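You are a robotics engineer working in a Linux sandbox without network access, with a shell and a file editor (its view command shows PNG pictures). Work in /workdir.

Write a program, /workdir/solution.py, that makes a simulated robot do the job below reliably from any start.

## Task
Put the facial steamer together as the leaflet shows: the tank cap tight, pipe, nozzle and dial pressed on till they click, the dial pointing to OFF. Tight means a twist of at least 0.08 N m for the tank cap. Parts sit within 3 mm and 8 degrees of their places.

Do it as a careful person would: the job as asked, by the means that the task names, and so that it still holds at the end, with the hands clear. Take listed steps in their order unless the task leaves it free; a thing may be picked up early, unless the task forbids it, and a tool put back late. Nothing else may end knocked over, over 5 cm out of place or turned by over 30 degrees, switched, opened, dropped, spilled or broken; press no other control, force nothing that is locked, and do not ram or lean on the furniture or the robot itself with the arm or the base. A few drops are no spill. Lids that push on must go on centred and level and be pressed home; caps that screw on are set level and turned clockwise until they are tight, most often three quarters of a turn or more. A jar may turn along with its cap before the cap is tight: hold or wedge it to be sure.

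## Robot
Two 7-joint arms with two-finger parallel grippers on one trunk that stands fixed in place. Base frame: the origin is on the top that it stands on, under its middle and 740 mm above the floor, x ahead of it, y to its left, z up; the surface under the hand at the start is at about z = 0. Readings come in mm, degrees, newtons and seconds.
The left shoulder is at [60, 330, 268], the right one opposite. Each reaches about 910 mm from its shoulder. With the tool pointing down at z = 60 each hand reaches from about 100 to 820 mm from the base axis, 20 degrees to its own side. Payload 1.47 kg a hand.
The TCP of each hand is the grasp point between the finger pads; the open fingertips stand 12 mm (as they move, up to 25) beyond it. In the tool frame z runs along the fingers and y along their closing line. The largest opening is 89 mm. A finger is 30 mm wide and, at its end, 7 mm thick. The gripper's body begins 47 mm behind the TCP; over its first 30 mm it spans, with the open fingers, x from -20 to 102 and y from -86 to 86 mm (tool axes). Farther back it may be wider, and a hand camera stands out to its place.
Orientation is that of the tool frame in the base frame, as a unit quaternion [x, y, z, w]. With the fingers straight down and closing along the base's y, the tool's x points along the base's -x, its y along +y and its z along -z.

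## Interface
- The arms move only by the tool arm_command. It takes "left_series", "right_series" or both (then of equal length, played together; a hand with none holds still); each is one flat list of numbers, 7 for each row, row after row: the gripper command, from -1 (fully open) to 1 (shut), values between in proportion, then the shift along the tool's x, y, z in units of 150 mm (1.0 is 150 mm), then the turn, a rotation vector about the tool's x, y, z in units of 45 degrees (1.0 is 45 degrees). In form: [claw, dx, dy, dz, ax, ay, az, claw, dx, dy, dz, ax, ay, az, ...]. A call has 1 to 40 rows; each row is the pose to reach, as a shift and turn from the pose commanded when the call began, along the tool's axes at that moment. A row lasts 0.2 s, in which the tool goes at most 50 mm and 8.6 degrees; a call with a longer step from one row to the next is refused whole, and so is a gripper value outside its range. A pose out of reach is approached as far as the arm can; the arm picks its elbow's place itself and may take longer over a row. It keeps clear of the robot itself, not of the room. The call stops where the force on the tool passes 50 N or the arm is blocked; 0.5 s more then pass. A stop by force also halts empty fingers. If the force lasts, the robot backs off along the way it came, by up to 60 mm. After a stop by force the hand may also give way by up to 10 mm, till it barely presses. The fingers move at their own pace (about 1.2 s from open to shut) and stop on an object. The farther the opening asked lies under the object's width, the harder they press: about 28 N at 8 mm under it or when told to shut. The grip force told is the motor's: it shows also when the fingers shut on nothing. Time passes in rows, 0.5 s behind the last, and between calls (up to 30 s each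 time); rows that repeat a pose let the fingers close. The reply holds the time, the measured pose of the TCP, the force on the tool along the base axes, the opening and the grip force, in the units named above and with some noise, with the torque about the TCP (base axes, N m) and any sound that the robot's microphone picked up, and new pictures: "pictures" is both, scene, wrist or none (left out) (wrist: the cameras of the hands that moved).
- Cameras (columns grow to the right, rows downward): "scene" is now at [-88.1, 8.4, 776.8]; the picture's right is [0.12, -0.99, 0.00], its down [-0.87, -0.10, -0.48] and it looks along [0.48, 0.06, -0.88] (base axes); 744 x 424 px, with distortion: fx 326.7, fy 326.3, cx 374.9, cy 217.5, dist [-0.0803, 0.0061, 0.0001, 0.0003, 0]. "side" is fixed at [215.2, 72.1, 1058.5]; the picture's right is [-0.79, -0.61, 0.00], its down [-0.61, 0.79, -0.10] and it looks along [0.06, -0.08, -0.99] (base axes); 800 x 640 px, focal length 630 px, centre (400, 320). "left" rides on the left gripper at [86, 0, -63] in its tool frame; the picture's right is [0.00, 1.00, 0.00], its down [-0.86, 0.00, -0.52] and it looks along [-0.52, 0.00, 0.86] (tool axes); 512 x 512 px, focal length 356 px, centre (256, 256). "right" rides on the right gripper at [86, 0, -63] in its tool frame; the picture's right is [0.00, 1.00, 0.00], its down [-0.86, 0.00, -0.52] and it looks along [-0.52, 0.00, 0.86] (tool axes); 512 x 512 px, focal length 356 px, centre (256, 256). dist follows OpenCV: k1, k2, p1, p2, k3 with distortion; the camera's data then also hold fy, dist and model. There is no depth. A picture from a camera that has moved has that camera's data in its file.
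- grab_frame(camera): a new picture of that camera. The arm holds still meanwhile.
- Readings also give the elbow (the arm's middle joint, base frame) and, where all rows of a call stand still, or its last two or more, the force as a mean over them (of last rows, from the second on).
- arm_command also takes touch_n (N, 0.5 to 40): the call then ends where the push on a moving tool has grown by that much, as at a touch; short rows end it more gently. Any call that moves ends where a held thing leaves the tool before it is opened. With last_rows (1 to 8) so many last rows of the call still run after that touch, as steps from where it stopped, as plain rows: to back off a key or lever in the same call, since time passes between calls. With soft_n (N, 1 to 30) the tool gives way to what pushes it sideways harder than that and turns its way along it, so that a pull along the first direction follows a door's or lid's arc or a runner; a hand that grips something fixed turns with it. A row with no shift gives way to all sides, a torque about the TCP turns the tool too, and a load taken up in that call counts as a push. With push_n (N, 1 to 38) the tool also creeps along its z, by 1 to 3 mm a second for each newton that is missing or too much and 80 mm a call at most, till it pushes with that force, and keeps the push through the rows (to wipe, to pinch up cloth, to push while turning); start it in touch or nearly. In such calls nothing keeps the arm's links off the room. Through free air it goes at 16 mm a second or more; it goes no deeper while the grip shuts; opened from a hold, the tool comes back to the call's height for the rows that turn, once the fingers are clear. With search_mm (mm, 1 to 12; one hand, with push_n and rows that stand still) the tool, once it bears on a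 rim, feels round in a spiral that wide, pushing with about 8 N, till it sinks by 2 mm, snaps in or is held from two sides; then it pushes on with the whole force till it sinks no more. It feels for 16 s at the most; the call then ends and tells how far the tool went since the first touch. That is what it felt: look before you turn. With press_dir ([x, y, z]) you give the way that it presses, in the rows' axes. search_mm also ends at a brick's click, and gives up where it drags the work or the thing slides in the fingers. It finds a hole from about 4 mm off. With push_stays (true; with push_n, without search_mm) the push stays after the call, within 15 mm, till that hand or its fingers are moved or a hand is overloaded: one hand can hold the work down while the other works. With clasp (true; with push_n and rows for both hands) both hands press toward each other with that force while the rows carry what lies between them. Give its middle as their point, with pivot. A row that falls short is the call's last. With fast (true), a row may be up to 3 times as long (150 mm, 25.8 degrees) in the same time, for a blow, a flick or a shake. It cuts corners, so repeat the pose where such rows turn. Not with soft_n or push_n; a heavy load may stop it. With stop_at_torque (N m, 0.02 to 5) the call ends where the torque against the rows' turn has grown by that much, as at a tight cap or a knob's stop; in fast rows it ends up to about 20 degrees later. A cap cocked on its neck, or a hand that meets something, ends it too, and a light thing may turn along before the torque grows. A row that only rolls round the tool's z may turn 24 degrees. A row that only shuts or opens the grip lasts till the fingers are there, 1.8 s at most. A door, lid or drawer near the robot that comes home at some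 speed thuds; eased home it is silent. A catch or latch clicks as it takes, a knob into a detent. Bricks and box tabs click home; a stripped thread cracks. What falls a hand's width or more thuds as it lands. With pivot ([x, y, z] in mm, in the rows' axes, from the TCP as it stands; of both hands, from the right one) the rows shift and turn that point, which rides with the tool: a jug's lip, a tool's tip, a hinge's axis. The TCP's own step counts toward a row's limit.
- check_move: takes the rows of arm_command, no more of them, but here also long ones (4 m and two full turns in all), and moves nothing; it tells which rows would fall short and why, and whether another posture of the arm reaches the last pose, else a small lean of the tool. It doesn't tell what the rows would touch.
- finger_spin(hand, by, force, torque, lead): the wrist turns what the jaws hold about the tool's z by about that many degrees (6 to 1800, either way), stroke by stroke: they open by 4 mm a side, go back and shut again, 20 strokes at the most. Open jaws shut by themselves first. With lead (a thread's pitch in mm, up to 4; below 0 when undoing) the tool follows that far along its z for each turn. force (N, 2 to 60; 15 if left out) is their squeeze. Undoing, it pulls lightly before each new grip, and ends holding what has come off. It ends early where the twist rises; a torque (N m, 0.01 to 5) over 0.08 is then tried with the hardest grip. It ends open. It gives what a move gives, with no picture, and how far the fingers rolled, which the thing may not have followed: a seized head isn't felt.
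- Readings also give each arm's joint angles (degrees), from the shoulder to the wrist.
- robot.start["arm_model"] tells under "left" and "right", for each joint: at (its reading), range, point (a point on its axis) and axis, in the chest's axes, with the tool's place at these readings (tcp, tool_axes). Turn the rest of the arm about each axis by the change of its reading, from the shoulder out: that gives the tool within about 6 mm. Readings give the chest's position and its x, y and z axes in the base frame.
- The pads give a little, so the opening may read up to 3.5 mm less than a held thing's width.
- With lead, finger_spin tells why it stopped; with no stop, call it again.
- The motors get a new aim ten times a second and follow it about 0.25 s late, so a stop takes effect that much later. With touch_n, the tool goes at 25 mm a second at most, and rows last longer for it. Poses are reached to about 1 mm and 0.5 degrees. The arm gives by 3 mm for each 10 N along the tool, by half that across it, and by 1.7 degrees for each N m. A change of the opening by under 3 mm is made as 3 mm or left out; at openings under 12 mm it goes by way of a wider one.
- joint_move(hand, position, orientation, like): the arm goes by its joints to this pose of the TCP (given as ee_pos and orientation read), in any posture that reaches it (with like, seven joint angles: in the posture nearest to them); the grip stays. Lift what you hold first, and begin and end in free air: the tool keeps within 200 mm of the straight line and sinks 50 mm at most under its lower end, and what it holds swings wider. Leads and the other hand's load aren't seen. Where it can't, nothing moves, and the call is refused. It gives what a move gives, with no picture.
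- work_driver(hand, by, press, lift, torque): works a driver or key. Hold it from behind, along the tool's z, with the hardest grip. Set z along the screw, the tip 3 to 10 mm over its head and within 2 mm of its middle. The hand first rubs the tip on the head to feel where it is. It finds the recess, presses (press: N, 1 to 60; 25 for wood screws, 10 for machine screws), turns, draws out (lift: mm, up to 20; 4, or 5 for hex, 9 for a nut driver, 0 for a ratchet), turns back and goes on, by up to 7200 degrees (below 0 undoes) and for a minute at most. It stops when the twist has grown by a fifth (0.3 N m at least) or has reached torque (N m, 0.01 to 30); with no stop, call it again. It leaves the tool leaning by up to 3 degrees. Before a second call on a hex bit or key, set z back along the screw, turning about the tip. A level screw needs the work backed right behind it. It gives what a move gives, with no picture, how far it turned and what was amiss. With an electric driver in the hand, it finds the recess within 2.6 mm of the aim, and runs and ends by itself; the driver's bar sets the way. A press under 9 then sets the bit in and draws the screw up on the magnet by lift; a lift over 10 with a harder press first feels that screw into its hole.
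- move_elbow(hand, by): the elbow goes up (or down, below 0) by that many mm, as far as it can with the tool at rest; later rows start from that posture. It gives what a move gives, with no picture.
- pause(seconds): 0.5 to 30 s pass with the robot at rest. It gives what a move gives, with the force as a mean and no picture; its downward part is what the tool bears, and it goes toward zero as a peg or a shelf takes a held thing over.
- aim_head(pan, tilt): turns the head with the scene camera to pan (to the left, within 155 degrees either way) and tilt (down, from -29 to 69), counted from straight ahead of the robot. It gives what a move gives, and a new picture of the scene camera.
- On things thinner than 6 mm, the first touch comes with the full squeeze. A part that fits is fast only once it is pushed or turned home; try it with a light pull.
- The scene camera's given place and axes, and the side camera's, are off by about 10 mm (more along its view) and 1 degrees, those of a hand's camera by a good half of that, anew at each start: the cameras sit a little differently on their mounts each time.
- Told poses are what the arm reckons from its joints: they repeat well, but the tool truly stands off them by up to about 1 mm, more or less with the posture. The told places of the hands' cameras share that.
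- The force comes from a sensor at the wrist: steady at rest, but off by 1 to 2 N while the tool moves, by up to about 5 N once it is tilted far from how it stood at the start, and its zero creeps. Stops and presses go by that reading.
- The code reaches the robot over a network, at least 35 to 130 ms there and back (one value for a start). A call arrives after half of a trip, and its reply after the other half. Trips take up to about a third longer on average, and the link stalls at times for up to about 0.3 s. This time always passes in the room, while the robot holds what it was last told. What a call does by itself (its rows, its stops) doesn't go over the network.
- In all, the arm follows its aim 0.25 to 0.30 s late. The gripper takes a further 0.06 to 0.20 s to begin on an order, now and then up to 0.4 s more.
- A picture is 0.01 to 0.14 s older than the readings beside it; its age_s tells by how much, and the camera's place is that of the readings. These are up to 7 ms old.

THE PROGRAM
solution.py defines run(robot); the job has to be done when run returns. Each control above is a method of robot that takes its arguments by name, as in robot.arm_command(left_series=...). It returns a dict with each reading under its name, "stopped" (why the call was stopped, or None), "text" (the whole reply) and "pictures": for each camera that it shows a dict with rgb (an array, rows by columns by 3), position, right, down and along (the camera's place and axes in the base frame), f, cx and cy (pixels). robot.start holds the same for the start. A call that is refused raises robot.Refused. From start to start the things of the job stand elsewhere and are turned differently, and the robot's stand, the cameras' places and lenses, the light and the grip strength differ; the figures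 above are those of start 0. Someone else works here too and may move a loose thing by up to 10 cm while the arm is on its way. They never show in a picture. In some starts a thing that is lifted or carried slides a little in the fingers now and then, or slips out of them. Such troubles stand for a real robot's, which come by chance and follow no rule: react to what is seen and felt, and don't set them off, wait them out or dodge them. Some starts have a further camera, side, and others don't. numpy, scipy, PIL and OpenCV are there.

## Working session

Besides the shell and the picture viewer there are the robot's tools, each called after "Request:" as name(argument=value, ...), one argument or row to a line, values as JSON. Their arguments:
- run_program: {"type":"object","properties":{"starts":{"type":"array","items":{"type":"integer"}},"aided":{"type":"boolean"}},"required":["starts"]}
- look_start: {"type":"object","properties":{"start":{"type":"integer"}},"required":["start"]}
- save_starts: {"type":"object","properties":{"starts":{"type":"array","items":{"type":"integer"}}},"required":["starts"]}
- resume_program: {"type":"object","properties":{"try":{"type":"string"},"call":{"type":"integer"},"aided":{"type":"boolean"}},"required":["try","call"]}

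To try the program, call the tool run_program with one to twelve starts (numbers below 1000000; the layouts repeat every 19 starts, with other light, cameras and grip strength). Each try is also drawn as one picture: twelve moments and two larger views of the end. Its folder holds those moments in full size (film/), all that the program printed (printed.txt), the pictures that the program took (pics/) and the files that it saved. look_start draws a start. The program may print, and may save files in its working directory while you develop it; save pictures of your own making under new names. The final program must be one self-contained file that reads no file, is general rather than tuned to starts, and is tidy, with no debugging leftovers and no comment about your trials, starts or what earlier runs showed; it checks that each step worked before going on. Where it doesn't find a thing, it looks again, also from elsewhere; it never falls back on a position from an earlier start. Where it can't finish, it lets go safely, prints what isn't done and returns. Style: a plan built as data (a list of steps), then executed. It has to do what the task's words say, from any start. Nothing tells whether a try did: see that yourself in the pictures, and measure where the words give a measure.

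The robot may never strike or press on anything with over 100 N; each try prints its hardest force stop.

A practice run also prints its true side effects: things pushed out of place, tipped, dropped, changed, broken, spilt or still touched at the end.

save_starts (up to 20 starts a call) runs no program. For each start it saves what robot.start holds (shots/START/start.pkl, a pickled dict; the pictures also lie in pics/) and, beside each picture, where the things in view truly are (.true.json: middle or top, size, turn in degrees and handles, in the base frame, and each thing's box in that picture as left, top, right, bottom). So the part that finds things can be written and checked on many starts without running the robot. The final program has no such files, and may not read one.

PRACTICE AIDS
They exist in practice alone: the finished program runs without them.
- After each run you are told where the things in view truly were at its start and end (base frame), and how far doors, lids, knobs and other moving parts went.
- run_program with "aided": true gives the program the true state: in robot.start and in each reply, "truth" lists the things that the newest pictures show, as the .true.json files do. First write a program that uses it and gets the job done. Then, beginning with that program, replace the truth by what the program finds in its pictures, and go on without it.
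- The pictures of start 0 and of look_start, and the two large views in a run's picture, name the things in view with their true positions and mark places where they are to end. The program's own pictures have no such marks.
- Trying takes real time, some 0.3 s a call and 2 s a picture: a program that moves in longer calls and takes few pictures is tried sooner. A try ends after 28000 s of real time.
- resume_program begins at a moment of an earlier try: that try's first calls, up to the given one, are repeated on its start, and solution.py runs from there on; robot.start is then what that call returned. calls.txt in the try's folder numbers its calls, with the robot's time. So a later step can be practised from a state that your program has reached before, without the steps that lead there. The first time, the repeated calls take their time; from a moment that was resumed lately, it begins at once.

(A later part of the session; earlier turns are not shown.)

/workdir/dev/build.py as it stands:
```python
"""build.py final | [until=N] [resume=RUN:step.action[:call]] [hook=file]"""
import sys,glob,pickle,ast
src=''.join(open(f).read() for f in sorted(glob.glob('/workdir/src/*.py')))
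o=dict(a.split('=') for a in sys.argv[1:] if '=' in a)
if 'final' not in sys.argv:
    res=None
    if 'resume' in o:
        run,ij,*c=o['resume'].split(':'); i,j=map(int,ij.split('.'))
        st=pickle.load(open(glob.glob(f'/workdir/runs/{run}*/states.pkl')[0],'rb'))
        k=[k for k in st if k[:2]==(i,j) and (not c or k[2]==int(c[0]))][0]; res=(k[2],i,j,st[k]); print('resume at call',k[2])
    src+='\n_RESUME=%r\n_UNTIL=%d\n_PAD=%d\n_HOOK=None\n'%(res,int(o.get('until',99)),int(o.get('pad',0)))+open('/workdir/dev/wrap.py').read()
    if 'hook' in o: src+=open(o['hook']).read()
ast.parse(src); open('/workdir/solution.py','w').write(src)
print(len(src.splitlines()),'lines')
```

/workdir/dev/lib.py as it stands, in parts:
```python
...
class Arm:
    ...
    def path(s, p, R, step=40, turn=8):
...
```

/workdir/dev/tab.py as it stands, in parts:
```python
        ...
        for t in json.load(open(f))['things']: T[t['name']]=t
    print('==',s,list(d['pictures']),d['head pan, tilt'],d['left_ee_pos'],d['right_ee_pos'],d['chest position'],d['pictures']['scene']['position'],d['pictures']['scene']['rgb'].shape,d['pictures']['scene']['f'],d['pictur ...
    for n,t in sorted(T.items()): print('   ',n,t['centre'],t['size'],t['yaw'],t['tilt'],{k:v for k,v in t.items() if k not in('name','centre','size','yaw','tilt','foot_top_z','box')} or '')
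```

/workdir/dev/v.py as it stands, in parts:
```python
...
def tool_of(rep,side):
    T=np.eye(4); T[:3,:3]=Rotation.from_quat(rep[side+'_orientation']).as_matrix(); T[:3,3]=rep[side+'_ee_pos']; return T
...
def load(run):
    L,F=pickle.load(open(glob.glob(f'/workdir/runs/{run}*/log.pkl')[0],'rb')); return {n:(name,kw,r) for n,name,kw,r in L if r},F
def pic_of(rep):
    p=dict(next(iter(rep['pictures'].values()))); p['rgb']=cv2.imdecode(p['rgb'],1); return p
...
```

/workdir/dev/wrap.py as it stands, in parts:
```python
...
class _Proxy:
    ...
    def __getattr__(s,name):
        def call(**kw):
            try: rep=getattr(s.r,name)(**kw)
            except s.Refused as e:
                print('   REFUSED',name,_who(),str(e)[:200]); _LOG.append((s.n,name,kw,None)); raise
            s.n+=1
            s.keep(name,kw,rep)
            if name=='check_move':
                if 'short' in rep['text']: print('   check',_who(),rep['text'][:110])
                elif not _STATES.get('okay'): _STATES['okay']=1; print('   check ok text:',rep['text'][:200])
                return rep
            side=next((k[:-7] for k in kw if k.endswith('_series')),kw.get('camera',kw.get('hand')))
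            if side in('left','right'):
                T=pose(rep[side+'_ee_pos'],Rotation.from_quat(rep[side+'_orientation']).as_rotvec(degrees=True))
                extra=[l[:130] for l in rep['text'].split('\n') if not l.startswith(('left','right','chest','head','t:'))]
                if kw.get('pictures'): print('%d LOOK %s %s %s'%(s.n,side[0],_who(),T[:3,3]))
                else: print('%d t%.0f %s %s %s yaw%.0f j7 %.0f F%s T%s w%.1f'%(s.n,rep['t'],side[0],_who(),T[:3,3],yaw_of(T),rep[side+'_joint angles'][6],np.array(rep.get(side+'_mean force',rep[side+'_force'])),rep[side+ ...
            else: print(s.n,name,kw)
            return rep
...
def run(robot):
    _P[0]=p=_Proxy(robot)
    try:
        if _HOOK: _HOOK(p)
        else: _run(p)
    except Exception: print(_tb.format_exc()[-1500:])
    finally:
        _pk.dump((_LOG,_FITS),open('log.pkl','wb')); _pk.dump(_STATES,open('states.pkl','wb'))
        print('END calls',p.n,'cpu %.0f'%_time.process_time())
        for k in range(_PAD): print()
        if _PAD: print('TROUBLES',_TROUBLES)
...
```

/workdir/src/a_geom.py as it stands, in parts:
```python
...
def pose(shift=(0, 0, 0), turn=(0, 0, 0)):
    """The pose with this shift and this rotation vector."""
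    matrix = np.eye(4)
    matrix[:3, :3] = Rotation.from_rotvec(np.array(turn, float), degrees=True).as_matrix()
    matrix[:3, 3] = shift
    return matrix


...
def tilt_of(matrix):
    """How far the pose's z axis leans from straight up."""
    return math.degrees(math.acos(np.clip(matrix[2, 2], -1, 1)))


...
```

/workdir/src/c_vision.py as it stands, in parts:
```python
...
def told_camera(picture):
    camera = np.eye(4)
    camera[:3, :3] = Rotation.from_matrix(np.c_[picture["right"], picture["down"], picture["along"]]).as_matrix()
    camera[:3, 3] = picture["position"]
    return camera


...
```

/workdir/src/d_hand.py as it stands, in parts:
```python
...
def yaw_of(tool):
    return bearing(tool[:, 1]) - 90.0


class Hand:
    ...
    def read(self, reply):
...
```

```bash
cd /workdir; sed -i "s/for k in range(_PAD): print()/if _PAD: print(' '*2600)/" dev/wrap.py; head -12 runs/021_start10/printed.txt | cut -c1-260; python - <<'E'
exec(open('dev/v.py').read())
import os
for s in range(19):
    f=f'shots/{s}/start.pkl'
    if os.path.exists(f):
        r=pickle.load(open(f,'rb'))
        print(s,*[(np.array(r[h+'_ee_pos']).round().tolist(),round(yaw_of(tool_of(r,h))),round(180-tilt_of(tool_of(r,h))),np.array(r[h+'_joint angles']).round().astype(int).tolist()) for h in('left','right')])
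E
```

```text
== step 0.0 find_body body (call 0, cpu 1)
      truth [214.0, -241.0, 32.0] -90.0 0 [0.0, 63.0]
1 t5 l find_body>body_guesses>park_both>park>move [353.6 354.6 334.6] yaw-204 j7 -30 F[ 0.1 -0.2  0. ] T[0.03, 0.02, 0.01] w88.8  
2 t7 l find_body>body_guesses>park_both>park>move [298.6 420.2 331.4] yaw-159 j7 0 F[ 11.  -18.4   2.8] T[1.51, 0.87, -0.4] w87.6  
3 t8 l find_body>body_guesses>park_both>park>move [299.  420.7 331.8] yaw-158 j7 1 F[ 15.8 -31.4   5.8] T[2.62, 1.32, -0.42] w86.7  
4 t9 l find_body>body_guesses>park_both>park>move [298.3 421.  332.8] yaw-159 j7 1 F[ 0.5 -0.8 -0.3] T[0.07, 0.05, -0.01] w88.8  ['stops so far: 1, the hardest at 52 N', 'stopped in row 2 (left hand): the force on the tool passed its limit at 52 N (the reading
!! TROUBLE the left hand was stopped on its way
Trying to find the body: the left hand was stopped on its way.
== step 0.0 find_body body (call 4, cpu 1)
      truth [214.0, -241.0, 32.0] -90.0 0 [0.0, 63.0]
5 t14 r find_body>body_guesses>park_both>park>move [ 296.1 -425.6  329.4] yaw-202 j7 -4 F[0.3 0.2 0.2] T[-0.01, 0.05, 0.01] w88.8  ['stops so far: 1, the hardest at 52 N']
6 t15 r find_body>body_guesses>park_both>park>move [ 296.  -425.3  329.6] yaw-202 j7 -4 F[0.4 0.1 0.3] T[-0.01, 0.07, 0.01] w88.8  ['stops so far: 1, the hardest at 52 N']
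0 ([437.0, 151.0, 287.0], 0, 0, [40, -12, -13, 120, -3, 72, -152]) ([411.0, -213.0, 292.0], 0, 0, [80, -35, -48, 126, -25, 80, -138])
1 ([389.0, -44.0, 286.0], 0, 0, [44, 4, 5, 103, 0, 73, -131]) ([68.0, -730.0, 357.0], 0, 0, [-87, -15, -2, 111, 0, 84, 92])
2 ([441.0, 141.0, 290.0], 0, 0, [40, -11, -13, 118, -3, 72, -152]) ([349.0, -176.0, 331.0], 0, 0, [61, -33, -24, 127, -13, 84, -138])
3 ([424.0, 185.0, 272.0], 0, 0, [82, -28, -51, 126, -22, 74, -139]) ([380.0, -94.0, 287.0], 0, 0, [48, -16, -10, 123, -3, 72, -141])
4 ([345.0, 185.0, 343.0], 0, 0, [69, -37, -29, 126, -17, 88, -134]) ([457.0, -77.0, 260.0], 0, 0, [28, -1, 4, 113, 0, 68, -147])
5 ([415.0, 206.0, 279.0], 0, 0, [38, -21, -16, 128, -6, 72, -155]) ([445.0, -127.0, 264.0], 0, 0, [47, -8, -18, 119, -3, 68, -150])
6 ([366.0, 138.0, 346.0], 0, 0, [61, -25, -23, 119, -9, 84, -139]) ([372.0, -123.0, 339.0], 0, 0, [61, -22, -22, 119, -8, 82, -138])
7 ([412.0, 212.0, 324.0], 0, 0, [84, -37, -48, 121, -27, 86, -136]) ([379.0, -98.0, 344.0], 0, 0, [48, -16, -10, 114, -3, 82, -141])
8 ([344.0, 186.0, 349.0], 0, 0, [63, -35, -25, 125, -14, 88, -138]) ([443.0, -133.0, 285.0], 0, 0, [58, -10, -28, 117, -5, 72, -148])
9 ([457.0, -70.0, 235.0], 0, 0, [39, 18, 8, 93, -2, 70, -133]) ([68.0, -730.0, 364.0], 0, 0, [-88, -15, -1, 110, 0, 85, 91])
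10 ([320.0, -13.0, 352.0], 0, 0, [35, -10, 16, 106, 3, 83, -130]) ([68.0, -730.0, 364.0], 0, 0, [-79, -15, -8, 110, -2, 85, 93])
11 ([318.0, -36.0, 366.0], 0, 0, [36, -6, 18, 100, 2, 85, -127]) ([68.0, -730.0, 276.0], 0, 0, [-89, -15, 0, 124, 0, 71, 91])
12 ([517.0, -15.0, 257.0], 0, 0, [19, 20, 22, 87, -8, 74, -138]) ([68.0, -730.0, 270.0], 0, 0, [-88, -15, -1, 125, 0, 69, 91])
13 ([320.0, -12.0, 361.0], 0, 0, [45, -9, 7, 105, 1, 84, -128]) ([327.0, -330.0, 357.0], 0, 0, [62, -56, -33, 128, -28, 101, -144])
14 ([407.0, 220.0, 286.0], 0, 0, [73, -33, -44, 128, -23, 78, -141]) ([407.0, -218.0, 270.0], 0, 0, [78, -36, -48, 130, -27, 77, -138])
15 ([412.0, 211.0, 301.0], 0, 0, [38, -22, -16, 126, -6, 76, -156]) ([371.0, -124.0, 315.0], 0, 0, [48, -21, -12, 123, -5, 78, -142])
16 ([341.0, 192.0, 350.0], 0, 0, [63, -37, -25, 126, -15, 88, -137]) ([380.0, -96.0, 347.0], 0, 0, [48, -16, -10, 114, -3, 82, -141])
17 ([342.0, 192.0, 355.0], 0, 0, [69, -38, -29, 124, -17, 90, -135]) ([455.0, -84.0, 260.0], 0, 0, [28, -2, 4, 114, 0, 68, -148])
18 ([530.0, -10.0, 280.0], 0, 0, [19, 22, 21, 82, -8, 78, -139]) ([68.0, -731.0, 271.0], 0, 0, [-88, -15, -1, 125, 0, 70, 91])
```

View /workdir/runs/021_start11/film.png

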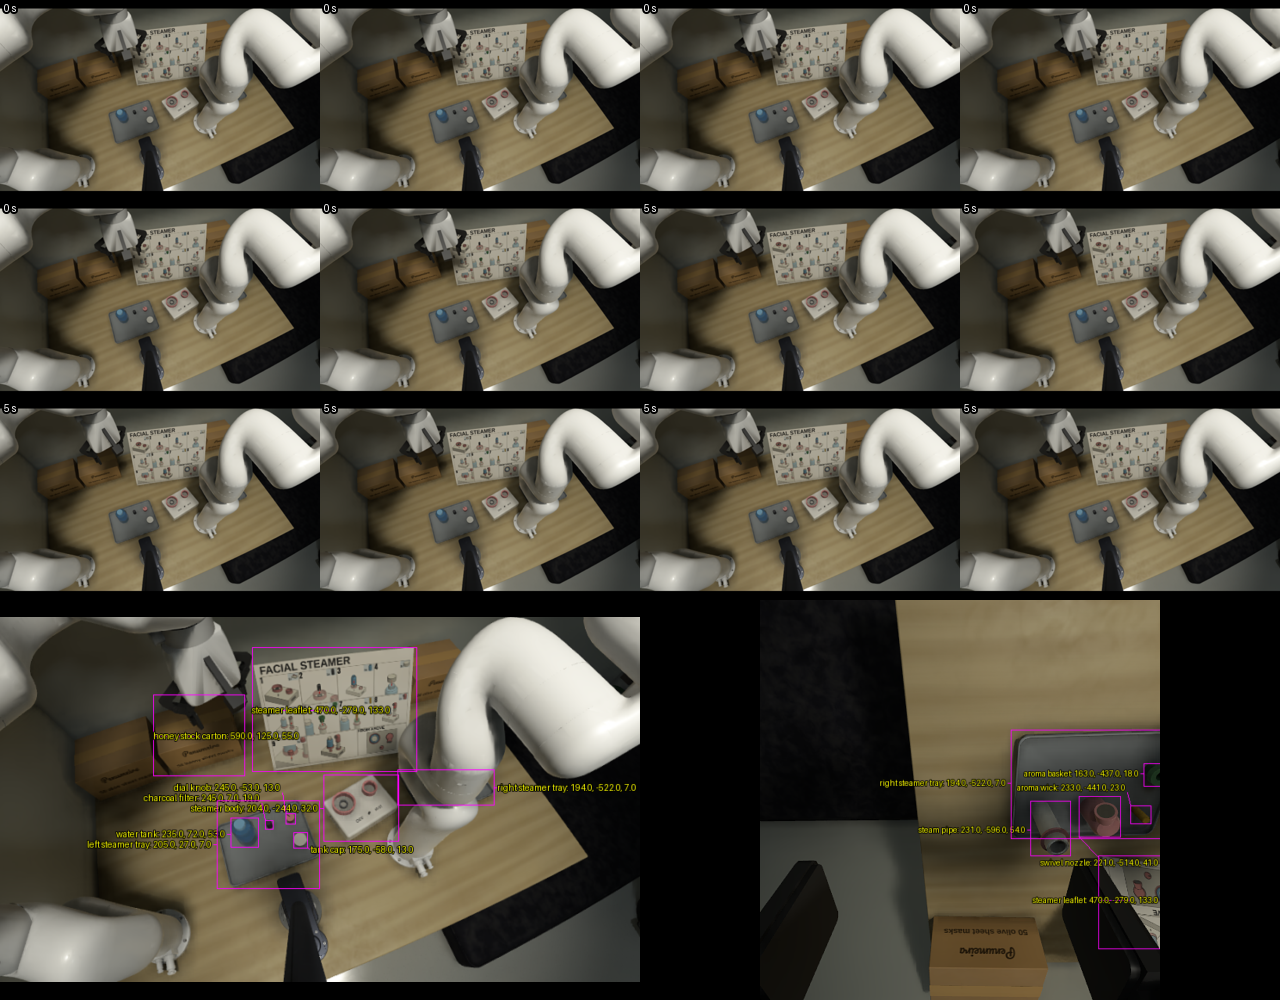

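```bash
cd /workdir && cat > dev/h_room.py <<'E'

def _HOOK(p):
    for pan,tilt in ((0,10),(50,15),(-50,15),(0,40),(60,50),(-60,50)):
        r=p.aim_head(pan=pan,tilt=tilt)
E
python dev/build.py hook=dev/h_room.py pad=1; ls shots/11 shots/11/pics; grep -v "^ " runs/021_start11/calls.txt | head
```

```text
1570 lines
shots/11:
pics
start.pkl

shots/11/pics:
000_left.json
000_left.png
000_left.true.json
000_right.json
000_right.png
000_right.true.json
000_scene.json
000_scene.png
000_scene.true.json
000_side.json
000_side.png
000_side.true.json
1 1.4 s arm_command
2 2.6 s arm_command
3 3.6 s arm_command
4 4.6 s arm_command
```

Request:
run_program(
  starts=[11],
)

```text
start 11: the program ran to its end; ended at 12 s after 6 calls; force stops 0; side effects: none; picture: runs/022_start11/film.png
truly, at the start (base frame, mm): steamer body middle [204.0, -244.0, 32.0], turned -78.0 degrees; charcoal filter middle [245.0, 7.0, 19.0], turned -90.0 degrees; water tank middle [235.0, 72.0, 53.0], turned -90.0 degrees; aroma basket middle [163.0, -437.0, 18.0], turned -89.0 degrees; aroma wick middle [233.0, -441.0, 23.0], turned -89.0 degrees; tank cap middle [175.0, -58.0, 13.0], turned -90.0 degrees; steam pipe middle [231.0, -596.0, 54.0], turned -89.0 degrees; swivel nozzle middle [221.0, -514.0, 41.0], turned -69.0 degrees; dial knob middle [245.0, -53.0, 13.0], turned -150.0 degrees; right steamer tray middle [194.0, -522.0, 7.0], turned -89.0 degrees; left steamer tray middle [205.0, 27.0, 7.0], turned -90.0 degrees; steamer leaflet middle [470.0, -279.0, 133.0], turned -101.0 degrees; honey stock carton middle [590.0, 125.0, 55.0], turned -91.0 degrees
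truly, at the end (base frame, mm): steamer body middle [204.0, -244.0, 32.0], turned -78.0 degrees; charcoal filter middle [245.0, 7.0, 19.0], turned -90.0 degrees; water tank middle [235.0, 72.0, 53.0], turned -90.0 degrees; aroma basket middle [163.0, -437.0, 18.0], turned -89.0 degrees; aroma wick middle [233.0, -441.0, 23.0], turned -89.0 degrees; tank cap middle [175.0, -58.0, 13.0], turned -90.0 degrees; steam pipe middle [231.0, -596.0, 54.0], turned -89.0 degrees; swivel nozzle middle [221.0, -514.0, 41.0], turned -69.0 degrees; dial knob middle [245.0, -53.0, 13.0], turned -150.0 degrees; right steamer tray middle [194.0, -522.0, 7.0], turned -89.0 degrees; left steamer tray middle [205.0, 27.0, 7.0], turned -90.0 degrees; steamer leaflet middle [470.0, -279.0, 133.0], turned -101.0 degrees; honey stock carton middle [590.0, 125.0, 55.0], turned -91.0 degrees
                                                                                                                                                                                                                                                                                                                                                                                                                                                                                                                                                                                                                                                                                                                                                                                                                                                                                                                                                                                                                                                                                                                                                                                                                                                                                                                                                                                                                                                                                                                                                                              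                                                                                                                                                                                                                                                                                                                                                                                                                                                                                                                                                                                                                                                                                                                                                                                                                                                                                                                                                                                                         
TROUBLES []
```

```bash
cd /workdir && ls runs/022_start11/pics | head -20; python - <<'E'
import cv2,glob,numpy as np
fs=sorted(glob.glob('/workdir/runs/022_start11/pics/*scene*.png'))[-6:]
ims=[np.clip(255*(cv2.imread(f)/255)**.6,0,255).astype(np.uint8) for f in fs]
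cv2.imwrite('/workdir/dev/a.png',np.vstack([np.hstack(ims[k:k+2]) for k in (0,2,4)]))
E
```

```text
000_left.json
000_left.png
000_right.json
000_right.png
000_scene.json
000_scene.png
000_side.json
000_side.png
001_scene.json
001_scene.png
002_scene.json
002_scene.png
003_scene.json
003_scene.png
004_scene.json
004_scene.png
005_scene.json
005_scene.png
006_scene.json
006_scene.png
```

View /workdir/dev/a.png

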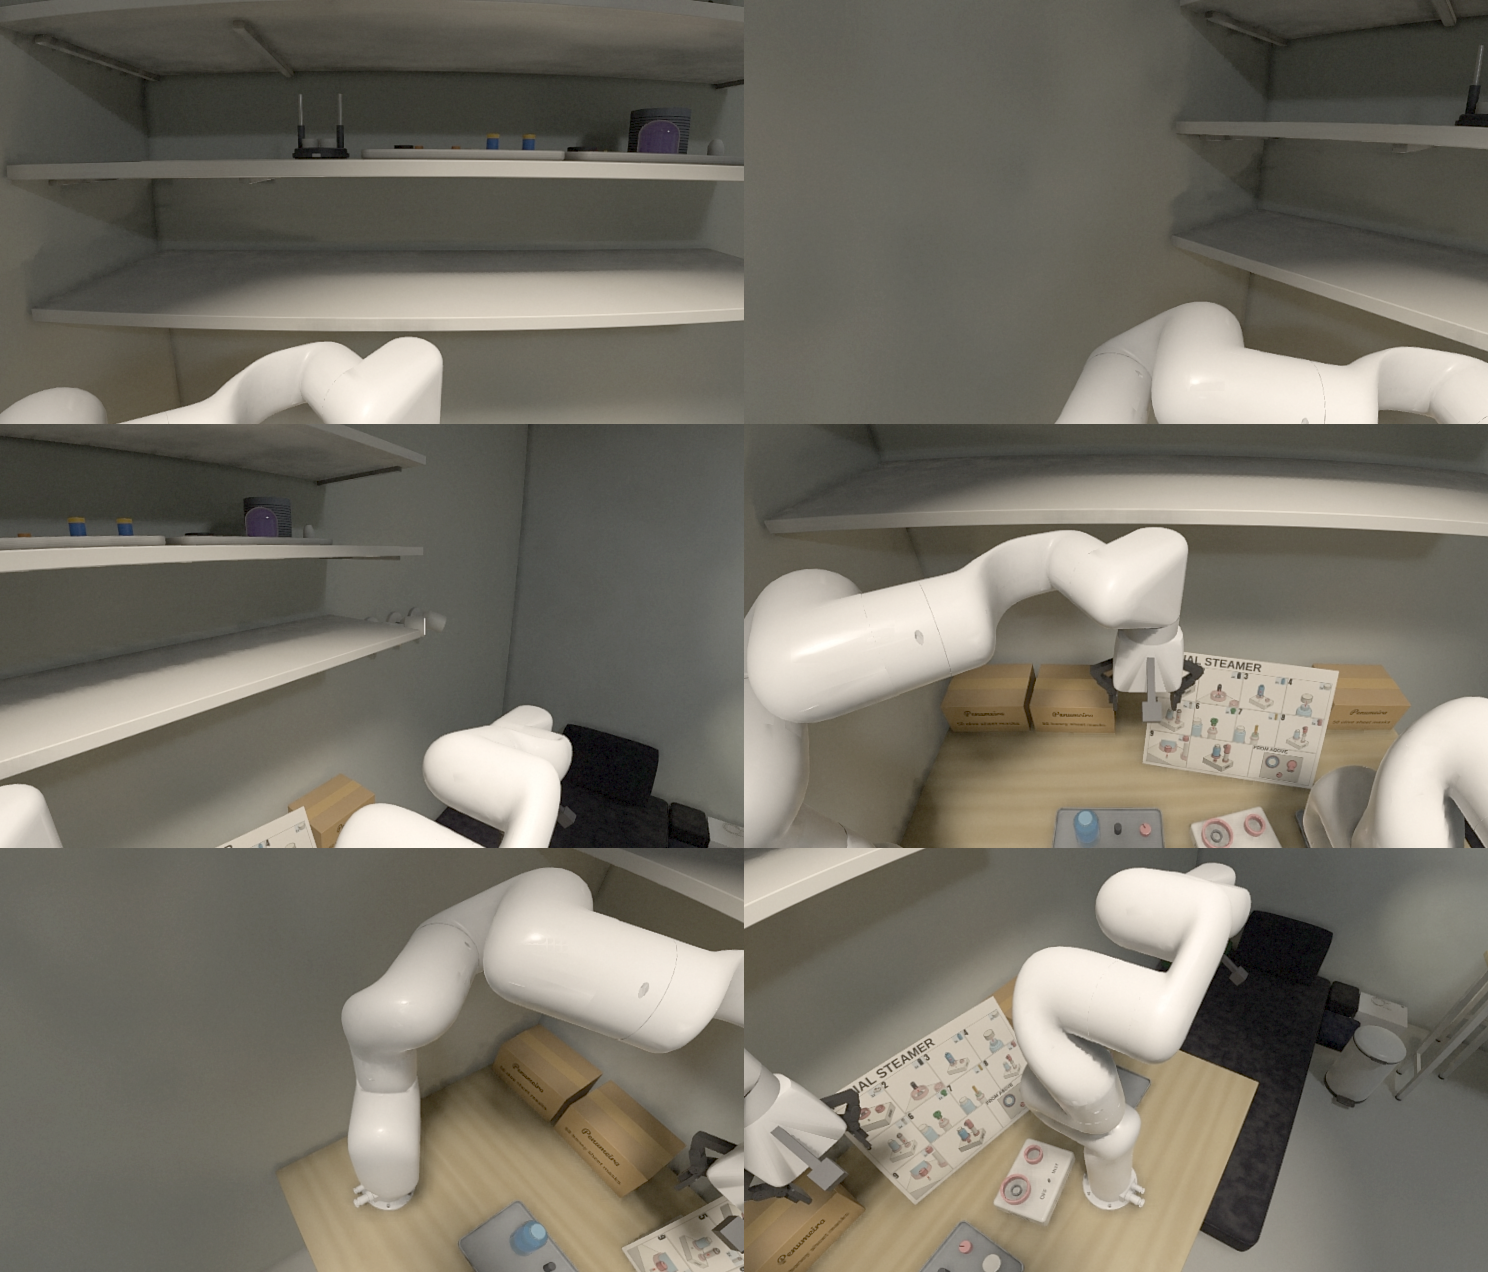

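```bash
cd /workdir && cat runs/022_start11/pics/005_scene.json | tr -d ' \n' | cut -c1-600; echo; python - <<'E'
exec(open('dev/v.py').read())
L,F=load('022')
def ray(n,u,v):
    p=pic_of(L[n][2]); K=np.array([[p['f'],0,p['cx']],[0,p['fy'],p['cy']],[0,0,1]])
    q=cv2.undistortPoints(np.array([[[u,v]]],float),K,np.array(p['dist']))[0,0]
    C=told_camera(p); return C[:3,3],C[:3,:3]@np.r_[q,1]
def on(n,u,v,ax,val):
    e,d=ray(n,u,v); return e+d*(val-e[ax])/d[ax]
print('table/wall',on(5,278,320,2,0),on(5,470,205,2,0),on(4,900-744,845-424,2,0),on(4,945-744,745-424,2,0))
print('table right corner',on(6,1257-744,1082-848,2,0),on(6,1190-744,1245-848,2,0),on(6,1185-744,1052-848,2,0))
for y in (500,520,540):
  print(y,'shelf front left top',on(2,1172-744,237,1,y),'bottom',on(2,1172-744,248,1,y),'back',on(2,1258-744,211,1,y),'2nd',on(2,1176-744,122,1,y), 'pic4',on(4,766-744,520-424,1,y))
E
```

```text
{"position":[-116.6,75.2,792.8],"right":[0.866,-0.5001,0.0],"down":[-0.3826,-0.6625,-0.644],"along":[0.3221,0.5577,-0.765],"f":345.1,"cx":374.9,"cy":217.5,"fy":344.7,"dist":[-0.0803,0.0061,0.0001,0.0003,0],"model":"radial","age_s":0.04}

table/wall [-149.5  488.8    0. ] [499.4 549.1   0. ] [195.2 487.3   0. ] [458.2 477.3   0. ]
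table right corner [-165.  -798.2    0. ] [-164.2 -295.     0. ] [  64.9 -801.6    0. ]
500 shelf front left top [394.6 500.  645.5] bottom [396.1 500.  622.6] back [725.1 500.  644.6] 2nd [393.3 500.  860.5] pic4 [382.1 500.  659.7]
520 shelf front left top [417.9 520.  635.5] bottom [419.4 520.  611.5] back [764.2 520.  634.5] 2nd [416.5 520.  860.8] pic4 [399.9 520.  653.7]
540 shelf front left top [441.1 540.  625.5] bottom [442.7 540.  600.4] back [803.2 540.  624.5] 2nd [439.6 540.  861.1] pic4 [417.7 540.  647.8]
```

```bash
cd /workdir && python - <<'E'
exec(open('dev/v.py').read())
r=pickle.load(open('shots/10/start.pkl','rb'))
for j in r['arm_model']['right']['joints'] if 'joints' in r['arm_model']['right'] else [r['arm_model']['right']]: print(j)
L,F=load('021_start10')
n0=[n for n in L if L[n][0]!='check_move' and n<341][-1]
rep=L[n0][2]; print(n0,rep['right_ee_pos'],rep['right_joint angles'],rep['left_ee_pos'])
T=tool_of(rep,'right')
for n in range(n0+1,342):
    name,kw,r=L[n]
    s=np.array(kw['right_series']).reshape(-1,7)[-1]; G=T@pose(s[1:4]*150,s[4:]*45)
    print(n,len(kw['right_series'])//7,G[:3,3],round(yaw_of(G)),G[:3,2].round(2).tolist(),r['text'][:420].replace('\n',' | '))
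E
```

```text
{'at': [-79.29, -14.86, -8.02, 109.8, -2.08, 84.91, 93.1], 'range': [[-175.0, 175.0], [-116.0, 118.0], [-175.0, 175.0], [-3.0, 181.0], [-175.0, 175.0], [-95.0, 178.0], [-175.0, 175.0]], 'point': [[60.0, -330.0, 0.0], [60.0, -330.0, 0.0], [46.0, -256.2, 283.2], [48.2, -306.9, 296.6], [64.4, -654.6, 343.4], [64.4, -654.6, 343.4], [68.5, -730.5, 246.4]], 'axis': [[0.0, 0.0, 1.0], [0.9826, 0.1858, 0.0], [-0.0476, 0.2519, 0.9666], [0.998, 0.0515, 0.0358], [0.0545, -0.9946, -0.0886], [0.9985, 0.0547, -0.0004], [-0.0004, -0.0003, -1.0]], 'slides': [False, False, False, False, False, False, False], 'tcp': [68.5, -730.5, 96.6], 'tool_axes': [[-1.0, -0.0006, 0.0004], [-0.0006, 1.0, -0.0003], [-0.0004, -0.0003, -1.0]]}
323 [246.4, -285.1, 241.7] [44.8, -77.4, -17.5, 163.1, -22.4, 86.0, 39.9] [298.9, 420.1, 332.9]
324 6 [242.2 -45.9  36.9] -67 [0.1, -0.24, -0.97] every row is in reach
325 7 [ 170.1 -240.3   77.6] 0 [0.26, 0.0, -0.97] right hand would fall short: row 5, 6, 7 (row 5: the arm would meet the robot's body; short by 5.0 mm and 72.0 degrees; another posture of the arm reaches the last pose)
326 6 [243.8 -45.5  36.9] -82 [0.04, -0.25, -0.97] every row is in reach
327 7 [ 170.3 -238.6   77.6] -15 [0.25, -0.06, -0.97] right hand would fall short: row 7 (row 7: the arm would meet the robot's body; short by 64.0 mm and 0.0 degrees; another posture of the arm reaches the last pose)
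328 6 [243.4 -42.6  37.7] -82 [0.05, -0.37, -0.93] every row is in reach
329 7 [ 167.5 -237.8   78.4] -15 [0.36, -0.1, -0.93] right hand would fall short: row 7 (row 7: the arm would meet the robot's body; short by 75.0 mm and 0.0 degrees; another posture of the arm reaches the last pose)
330 6 [241.  -43.2  37.7] -67 [0.15, -0.34, -0.93] every row is in reach
331 7 [ 167.2 -240.3   78.4] 0 [0.38, 0.0, -0.93] right hand would fall short: row 5, 6, 7 (row 5: the arm would meet the robot's body; short by 5.0 mm and 79.0 degrees; no clear posture reaches the last pose from here; it does with the tool turned by [-14.0, 0.0, -6.0] degrees about the base axes)
332 6 [245.9 -42.5  37.7] -97 [-0.04, -0.37, -0.93] every row is in reach
333 7 [ 168.5 -235.5   78.4] -30 [0.33, -0.19, -0.93] right hand would fall short: row 7 (row 7: joint 2, 4 at its end (1 is at the shoulder); short by 12.0 mm and 0.0 degrees; another posture of the arm reaches the last pose)
334 5 [238.9 -44.5  37.7] -232 [0.23, -0.29, -0.93] every row is in reach
335 4 [ 167.5 -242.7   78.4] -165 [0.36, 0.1, -0.93] right hand would fall short: row 3, 4 (row 3: the arm would meet the robot's body; short by 77.0 mm and 0.0 degrees; no clear posture reaches the last pose from here; it does with the tool turned by [-12.0, 8.0, -4.0] degrees about the base axes)
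336 5 [245.5 -45.4  36.9] -97 [-0.03, -0.25, -0.97] every row is in reach
337 6 [ 171.  -237.    77.6] -30 [0.23, -0.13, -0.97] right hand would fall short: row 6 (row 6: joint 2, 4 at its end (1 is at the shoulder); short by 24.0 mm and 0.0 degrees; another posture of the arm reaches the last pose)
338 6 [238.9 -44.5  37.7] -52 [0.23, -0.29, -0.93] every row is in reach
339 7 [ 167.5 -242.7   78.4] 15 [0.36, 0.1, -0.93] right hand would fall short: row 5, 6, 7 (row 5: the arm would meet the robot's body; short by 4.0 mm and 64.0 degrees; no clear posture reaches the last pose from here)
340 5 [244.2 -48.4  35.8] -82 [0.02, -0.14, -0.99] every row is in reach
341 7 [ 173.2 -239.4   76.4] -15 [0.14, -0.03, -0.99] right hand would fall short: row 7 (row 7: joint 2, 4 at its end (1 is at the shoulder); short by 40.0 mm and 0.0 degrees; another posture of the arm reaches the last pose)
```

```bash
cd /workdir && python - <<'E'
import pickle,glob
for s in (6,9):
    st=pickle.load(open(f'runs/021_start{s}/states.pkl','rb')); k=[k for k in st if k[0]==2][0]
    print(s,[(a[1],[round(r[3]) for r in b[1][:3]]) for a,b in st[k][0]['loose'][1]])
E
for s in 6 9; do grep -E "find_parts|search>" runs/021_start$s/printed.txt | awk '$1!="fit" || substr($4,1,4)>0.55' | cut -c1-150; done; grep -hE "left the fingers|heard: (thud|.*clat)|left the tool" runs/021_start*/printed.txt | cut -c1-330
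```

```text
6 [('nozzle', [334, -275, 4]), ('pipe', [325, -359, 4]), ('basket', [276, -194, 4]), ('wick', [346, -205, 4]), ('filter', [343, -299, 4]), ('tank', [336, 322, 4]), ('dial', [345, 197, 4]), ('cap', [275, 192, 4])]
9 [('nozzle', [239, -515, 4]), ('pipe', [235, -600, 4]), ('basket', [178, -437, 4]), ('wick', [248, -446, 4]), ('filter', [179, -441, 4]), ('tank', [235, 122, 4]), ('dial', [245, -2, 4]), ('cap', [175, -8, 4])]
== step 1.0 find_parts tray (call 57, cpu 45)
59 t131 r find_parts>search>overlook>fly>rise>move [285.9  45.4 330.7] yaw-127 j7 4 F[-0.3 -0.2 -0.2] T[0.04, -0.04, 0.01] w88.8  
60 t134 r find_parts>search>overlook>fly>move [ 469.5 -243.6  329.2] yaw-168 j7 2 F[-0.2  0.  -0.2] T[0.01, -0.02, 0.01] w88.8  
61 LOOK r find_parts>search>overlook>look [ 469.5 -243.2  329.3]
      fit grey find_parts>search>scan_tray 0.79/1.00 at[ 294.7 -279.8    0. ] moved[-4.2  2.4  0. ] 
63 t137 r find_parts>search>overlook>fly>move [ 376.  -261.8  219.7] yaw-168 j7 6 F[-0.2 -0.4 -0.4] T[0.05, -0.04, 0.0] w88.8  
64 LOOK r find_parts>search>overlook>look [ 376.3 -261.7  220. ]
      fit nozzle search>scan_part>fit_part 0.81/1.00 at[ 333.8 -274.9    4. ] moved[-0.9  0.9  0. ] err[-1.  -0.1  0. ] -0.7
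      fit nozzle search>scan_part>fit_part 0.71/1.00 at[ 335.2 -274.4    4. ] moved[-1.5 -0.7  0. ] err[0.5 0.4 0. ] 176.9
      fit nozzle search>scan_part>fit_part 0.58/1.00 at[ 334.  -274.8    4. ] moved[1.3 1.  0. ] err[-0.7  0.   0. ] -40.5
      fit pipe search>scan_part>fit_part 0.76/1.00 at[ 325.2 -359.4    4. ] moved[-0.4  0.3  0. ] err[-0.8  0.6  0. ]
      fit pipe search>scan_part>fit_part 0.75/1.00 at[ 325.1 -359.5    4. ] moved[5.5 3.3 0. ] err[-0.9  0.5  0. ]
      fit basket search>scan_part>fit_part 0.79/1.00 at[ 276.3 -193.7    4. ] moved[ 0.2 -0.4  0. ] err[-0.7  0.3  0. ]
      fit dial search>scan_part>fit_part 1.00/0.23 at[ 274.3 -283.8    4. ] moved[1.2 0.9 0. ] err[ -70.7 -480.8    0. ] 150.0
      fit dial search>scan_part>fit_part 0.76/0.37 at[ 341.6 -280.6    4. ] moved[-2.1  1.2  0. ] err[  -3.4 -477.6    0. ] 150.0
      fit dial search>scan_part>fit_part 0.99/0.23 at[ 276.8 -292.9    4. ] moved[2.1 2.4 0. ] err[ -68.2 -489.9    0. ] 150.0
      fit wick search>scan_part>fit_part 1.00/1.00 at[ 345.7 -205.5    4. ] moved[ 0.6 -0.2  0. ] err[-0.3  0.5  0. ]
      fit wick search>scan_part>fit_part 1.00/1.00 at[ 345.8 -205.5    4. ] moved[-5.4  1.3  0. ] err[-0.2  0.5  0. ]
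      fit filter search>scan_part>fit_part 0.65/0.68 at[ 342.9 -299.4    4. ] moved[-0.8  0.3  0. ] err[  -2.1 -556.4    0. ]
65 t153 r find_parts>search>overlook>use>park>rise>move [ 376.8 -261.7  330.2] yaw-168 j7 5 F[-0.2 -0.2 -0.4] T[0.04, -0.02, 0.01] w88.8  
66 t155 r find_parts>search>overlook>use>park>move [ 296.6 -425.7  329.6] yaw-202 j7 16 F[-0.1 -0.3 -0.2] T[0.05, -0.01, 0.01] w88.8  
68 t157 l find_parts>search>overlook>fly>move [471.8 291.7 329.7] yaw-185 j7 -3 F[-0.1  0.   0.1] T[0.0, 0.0, 0.01] w88.8  
69 LOOK l find_parts>search>overlook>look [471.6 291.9 329.7]
      fit grey find_parts>search>scan_tray 0.85/1.00 at[301.4 276.    0. ] moved[-5.6  2.1  0. ] 
      fit grey find_parts>search>scan_tray 0.85/1.00 at[301.4 276.    0. ] moved[-5.5  2.2  0. ] 
71 t161 l find_parts>search>overlook>fly>move [383.2 258.1 219.7] yaw-193 j7 -9 F[ 0.  -0.4  0.3] T[0.05, 0.0, 0.01] w88.8  
72 LOOK l find_parts>search>overlook>look [383.5 258.1 220. ]
      fit tank search>scan_part>fit_part 0.66/1.00 at[335.8 321.8   4. ] moved[ 0.4 -0.2  0. ] err[ 0.8 -0.2  0. ]
      fit dial search>scan_part>fit_part 0.84/1.00 at[345.4 196.8   4. ] moved[-0.4 -0.7  0. ] err[ 0.4 -0.2  0. ] 150.0
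      fit cap search>scan_part>fit_part 0.76/1.00 at[275.1 192.1   4. ] moved[-1.8  0.6  0. ] err[0.1 0.1 0. ]
      fit cap search>scan_part>fit_part 0.76/1.00 at[275.1 192.1   4. ] moved[4.2 0.6 0. ] err[0.1 0.1 0. ]
== step 1.0 find_parts tray (call 22, cpu 21)
24 t57 r find_parts>search>overlook>fly>rise>move [ 176.5 -158.8  330. ] yaw-136 j7 -16 F[ 0.1 -0.2  0.1] T[0.04, 0.02, 0.0] w88.9  
25 t62 r find_parts>search>overlook>fly>move [ 311.  -591.2  329.6] yaw-226 j7 4 F[ 0.1 -0.3 -0.1] T[0.06, 0.01, 0.0] w88.9  
26 LOOK r find_parts>search>overlook>look [ 311.3 -590.7  329.5]
      fit grey find_parts>search>scan_tray 0.92/1.00 at[ 202.3 -524.2    0. ] moved[ 3.4 -1.4  0. ] 
      fit grey find_parts>search>scan_tray 0.92/1.00 at[ 202.3 -524.2    0. ] moved[-4.6 -1.4  0. ] 
28 t65 r find_parts>search>overlook>fly>move [ 251.7 -590.9  219.3] yaw-234 j7 6 F[-0.1 -0.4  0.1] T[0.08, -0.02, 0.0] w88.9  
29 LOOK r find_parts>search>overlook>look [ 252.1 -591.   219.8]
      fit nozzle search>scan_part>fit_part 0.73/1.00 at[ 239.3 -515.2    4. ] moved[-1.1  1.   0. ] err[-0.3  0.1  0. ] 0.9
      fit nozzle search>scan_part>fit_part 0.63/1.00 at[ 239.8 -516.6    4. ] moved[-2.6  3.6  0. ] err[ 0.2 -1.2  0. ] 92.4
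      fit nozzle search>scan_part>fit_part 0.59/1.00 at[ 239.2 -515.2    4. ] moved[-1.1  1.   0. ] err[-0.4  0.2  0. ] -49.5
      fit pipe search>scan_part>fit_part 0.88/1.00 at[ 235.3 -600.4    4. ] moved[-1.1  0.8  0. ] err[ 0.3 -0.4  0. ]
      fit basket search>scan_part>fit_part 0.93/1.00 at[ 178.3 -437.2    4. ] moved[0.4 0.5 0. ] err[ 0.3 -0.2  0. ]
      fit basket search>scan_part>fit_part 0.93/1.00 at[ 178.3 -437.1    4. ] moved[ 1.9 -5.4  0. ] err[ 0.3 -0.1  0. ]
      fit dial search>scan_part>fit_part 1.00/0.06 at[ 199.9 -490.6    4. ] moved[-1.9 -3.4  0. ] err[ -45.1 -487.6    0. ] 150.0
      fit wick search>scan_part>fit_part 1.00/1.00 at[ 248.  -446.3    4. ] moved[-0.4  0.4  0. ] err[-0.  -0.3  0. ]
      fit wick search>scan_part>fit_part 1.00/1.00 at[ 248.  -446.3    4. ] moved[-0.4 -5.6  0. ] err[-0.  -0.3  0. ]
      fit wick search>scan_part>fit_part 1.00/1.00 at[ 248.  -446.3    4. ] moved[-1.9  6.4  0. ] err[-0.  -0.3  0. ]
      fit filter search>scan_part>fit_part 0.73/0.69 at[ 179.2 -440.7    4. ] moved[-0.1  0.   0. ] err[ -65.8 -497.7    0. ]
      fit filter search>scan_part>fit_part 0.57/0.88 at[ 249.8 -444.7    4. ] moved[1.4 2.  0. ] err[   4.8 -501.7    0. ]
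31 t82 r find_parts>search>overlook>fly>rise>move [ 252.2 -591.1  330.5] yaw-234 j7 6 F[-0.1 -0.4  0.1] T[0.06, -0.01, 0.0] w88.9  
32 t86 r find_parts>search>overlook>fly>move [ 518.8 -165.9  330.2] yaw-160 j7 1 F[-0.1 -0.3  0.3] T[0.05, -0.01, 0.01] w88.9  
33 t90 r find_parts>search>overlook>fly>move [255.7 239.2 330.3] yaw-109 j7 11 F[ 0.  -0.4  0.2] T[0.07, -0.01, 0.0] w88.9  
34 LOOK r find_parts>search>overlook>look [255.9 239.  330.3]
      fit grey find_parts>search>scan_tray 0.92/1.00 at[205.9  74.5   0. ] moved[-1.   1.3  0. ] 
      fit grey find_parts>search>scan_tray 0.92/1.00 at[206.   74.5   0. ] moved[-1.   1.3  0. ] 
36 t94 r find_parts>search>overlook>fly>move [234.9 152.5 219.8] yaw-110 j7 7 F[-0.1 -0.3  0.2] T[0.05, -0.02, 0.0] w88.9  
37 LOOK r find_parts>search>overlook>look [234.9 152.8 220. ]
      fit tank search>scan_part>fit_part 0.79/1.00 at[235.1 121.6   4. ] moved[1.1 1.1 0. ] err[ 0.1 -0.4  0. ]
      fit tank search>scan_part>fit_part 0.79/1.00 at[235.1 121.6   4. ] moved[-0.9 -6.9  0. ] err[ 0.1 -0.4  0. ]
      fit dial search>scan_part>fit_part 1.00/1.00 at[245.2  -2.4   4. ] moved[-0.7  0.1  0. ] err[0.2 0.6 0. ] 150.0
      fit dial search>scan_part>fit_part 1.00/1.00 at[245.2  -2.5   4. ] moved[-0.7  6.   0. ] err[0.2 0.5 0. ] 150.0
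      fit dial search>scan_part>fit_part 1.00/1.00 at[245.2  -2.4   4. ] moved[-2.2 -5.9  0. ] err[0.2 0.6 0. ] 150.0
      fit cap search>scan_part>fit_part 0.89/1.00 at[175.3  -8.2   4. ] moved[1.4 0.3 0. ] err[ 0.3 -0.2  0. ]
223 t347 r take>feel [ 308.  -337.5  131.7] yaw-180 j7 5 F[0.3 0.3 1.4] T[0.0, 0.05, -0.01] w19.6  ['stopped in row 3 (right hand): the held thing left the tool; the commanded pose is now the measured one']
!! TROUBLE the pipe left the fingers
Trying to click the pipe into its socket: the pipe left the fingers.
TROUBLES [(223, 'the pipe left the fingers')]
```

```bash
cd /workdir && grep -l leant runs/021*/printed.txt; awk '/step 9.0/{c++} c==1' runs/021_start14/printed.txt | grep -v scan_part | cut -c1-190 | head -30; echo; awk '/step 6.0/{c++} c>=1' runs/021_start16/printed.txt | grep -v scan_part | cut -c1-190 | head -22
```

```text
runs/021_start11/printed.txt
== step 9.0 take nozzle (call 325, cpu 64)
      truth [343.0, -274.0, 41.0] -60.0 0 [4.0, 78.0]
328 t478 r take>come_over>fly>rise>move [336.7 -14.9 224.2] yaw-138 j7 6 F[0.5 1.3 0.5] T[-0.18, 0.06, 0.0] w41.2  
329 t481 r take>come_over>fly>move [ 350.6 -269.5  224. ] yaw-149 j7 -10 F[0.6 1.2 0.7] T[-0.17, 0.08, -0.01] w52.9  
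330 LOOK r take>come_over>look [ 350.8 -269.1  224.2]
      fit nozzle track_round>track>fit_part 0.86/1.00 at[ 349.8 -269.1    4. ] moved[-0.3 -0.   0. ] err[-1.   0.4  0. ] -0.1
331 t483 r take>come_over>move [ 349.4 -268.7  112.1] yaw-150 j7 -10 F[0.7 1.2 0.7] T[-0.16, 0.11, 0.0] w52.4  
332 LOOK r take>come_over>look [ 349.8 -268.7  112.1]
      fit nozzle track_round>track>fit_part 0.03/1.00 at[ 349.7 -269.     4. ] moved[-0.1  0.2  0. ] err[ 66.8 -24.1   6. ] 44.0 TILT90
334 t492 r take>come_over>search>overlook>fly>rise>move [ 350.1 -268.5  330.2] yaw-150 j7 -10 F[0.5 1.  0.4] T[-0.14, 0.06, -0.01] w52.9  
335 t494 r take>come_over>search>overlook>fly>move [ 497.1 -237.7  329.3] yaw-168 j7 1 F[0.5 1.  0.6] T[-0.15, 0.07, -0.01] w52.4  
336 LOOK r take>come_over>search>overlook>look [ 496.6 -237.6  329.3]
      fit grey come_over>search>scan_tray 0.79/0.92 at[ 313.2 -287.7    0. ] moved[-4.6  5.   0. ] 
      fit grey come_over>search>scan_tray 0.43/1.00 at[ 289.1 -323.     0. ] moved[-4.7  1.7  0. ] 
      fit grey come_over>search>scan_tray 0.18/0.63 at[ 160.7 -227.4    0. ] moved[2.9 1.3 0. ] 
338 t497 r take>come_over>search>overlook>fly>move [ 395.4 -273.6  224.3] yaw-170 j7 6 F[0.6 1.  0.4] T[-0.14, 0.08, -0.01] w52.9  
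339 LOOK r take>come_over>search>overlook>look [ 395.8 -273.4  224.6]
341 t505 r take>come_over>search>overlook>fly>rise>move [ 395.7 -273.6  330.5] yaw-170 j7 6 F[0.7 1.1 0.4] T[-0.15, 0.09, -0.01] w52.9  
342 t506 r take>come_over>search>overlook>fly>move [ 464.3 -269.6  329.6] yaw-172 j7 3 F[0.3 1.3 0.4] T[-0.18, 0.05, 0.0] w52.4  
343 LOOK r take>come_over>search>overlook>look [ 463.9 -269.6  329.6]
      fit grey come_over>search>scan_tray 0.79/0.95 at[ 314.  -287.1    0. ] moved[-1.3 -3.2  0. ] 
      fit grey come_over>search>scan_tray 0.43/1.00 at[ 290.  -322.4    0. ] moved[-1.3  1.5  0. ] 
      fit grey come_over>search>scan_tray 0.26/0.90 at[ 281.2 -262.2    0. ] moved[-2.1 -2.3  0. ] 
345 t510 r take>come_over>search>overlook>fly>move [ 396.8 -272.9  224.6] yaw-170 j7 6 F[0.8 1.2 0.5] T[-0.16, 0.11, -0.01] w52.4  
346 LOOK r take>come_over>search>overlook>look [ 396.8 -272.9  224.6]
347 t518 r take>come_over>search>overlook>use>park>rise>move [ 396.4 -272.8  329.7] yaw-170 j7 6 F[0.9 1.1 0.3] T[-0.15, 0.12, -0.01] w52.9  
348 t520 r take>come_over>search>overlook>use>park>move [ 296.3 -425.8  329.7] yaw-202 j7 17 F[1.  1.1 0.3] T[-0.15, 0.15, -0.02] w52.4  
350 t522 l take>come_over>search>overlook>fly>move [448.  243.8 330.6] yaw-193 j7 -1 F[-0.3  0.   0.1] T[-0.03, -0.06, -0.01] w48.8  
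351 LOOK l take>come_over>search>overlook>look [448.  243.7 330.5]
      fit grey come_over>search>scan_tray 0.88/0.97 at[301.6 276.4   0. ] moved[ 0.4 -0.1  0. ] 

== step 6.0 take pipe (call 211, cpu 60)
      truth [308.0, -338.0, 54.0] -82.0 0 [4.0, 104.0]
212 t333 l take>come_over>choose_grip>use>park>rise>move [288.2 122.5 329.6] yaw-181 j7 37 F[ 0.3  0.  -1. ] T[-0.01, 0.05, 0.02] w48.5  
213 t336 l take>come_over>choose_grip>use>park>move [296.5 425.2 329.6] yaw-158 j7 19 F[ 0.2 -0.1 -0.7] T[0.01, 0.03, 0.02] w48.5  
216 t338 r take>come_over>fly>move [ 308.1 -336.9  205.1] yaw-180 j7 5 F[0.3 0.1 0.2] T[-0.01, 0.02, -0.01] w42.4  
217 LOOK r take>come_over>look [ 308.1 -337.   205. ]
      fit nozzle track_round>track>fit_part 0.82/1.00 at[ 296.3 -253.4    4. ] moved[0.3 0.2 0. ] err[-0.6 -0.7  0. ] -0.6
      fit pipe track_round>track>fit_part 0.71/1.00 at[ 308.1 -337.7    4. ] moved[0.3 0.2 0. ] err[0.1 0.3 0. ]
      fit basket track_round>track>fit_part 0.92/1.00 at[ 221.2 -187.3    4. ] moved[0.  0.8 0. ] err[-0.8  0.7  0. ]
      fit wick track_round>track>fit_part 0.99/1.00 at[ 291.9 -183.5    4. ] moved[ 0.3 -0.1  0. ] err[-0.1 -0.5  0. ]
218 t340 r take>come_over>move [ 308.1 -337.7  147.1] yaw-180 j7 5 F[0.5 0.1 0.1] T[0.0, 0.07, 0.0] w42.4  
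219 LOOK r take>come_over>look [ 308.1 -337.6  147.2]
      fit nozzle track_round>track>fit_part 0.79/1.00 at[ 295.9 -253.4    4. ] moved[-0.4 -0.   0. ] err[-1.1 -0.7  0. ] -1.8
      fit pipe track_round>track>fit_part 0.74/1.00 at[ 307.5 -337.8    4. ] moved[-0.6 -0.1  0. ] err[-0.5  0.2  0. ]
      fit basket track_round>track>fit_part 0.95/1.00 at[ 220.5 -187.3    4. ] moved[-0.7 -0.   0. ] err[-1.5  0.7  0. ]
      fit wick track_round>track>fit_part 1.00/0.20 at[ 291.6 -183.4    4. ] moved[-0.2  0.   0. ] err[-0.4 -0.4  0. ]
220 t342 r take>settle>move [ 307.5 -337.5  133.5] yaw-180 j7 5 F[0.3 0.1 0.1] T[-0.02, 0.04, 0.0] w42.4  
221 t344 r take>feel [ 307.6 -337.2  116. ] yaw-180 j7 5 F[ 0.2  0.1 -0.2] T[-0.01, 0.04, 0.0] w42.4  
222 t345 r take>set_opening [ 307.7 -337.2  116. ] yaw-180 j7 5 F[0.3 0.2 0. ] T[0.0, 0.03, 0.0] w29.6  
223 t347 r take>feel [ 308.  -337.5  131.7] yaw-180 j7 5 F[0.3 0.3 1.4] T[0.0, 0.05, -0.01] w19.6  ['stopped in row 3 (right hand): the held thing left the tool; the commanded pose is now th
!! TROUBLE the pipe left the fingers
Trying to click the pipe into its socket: the pipe left the fingers.
```

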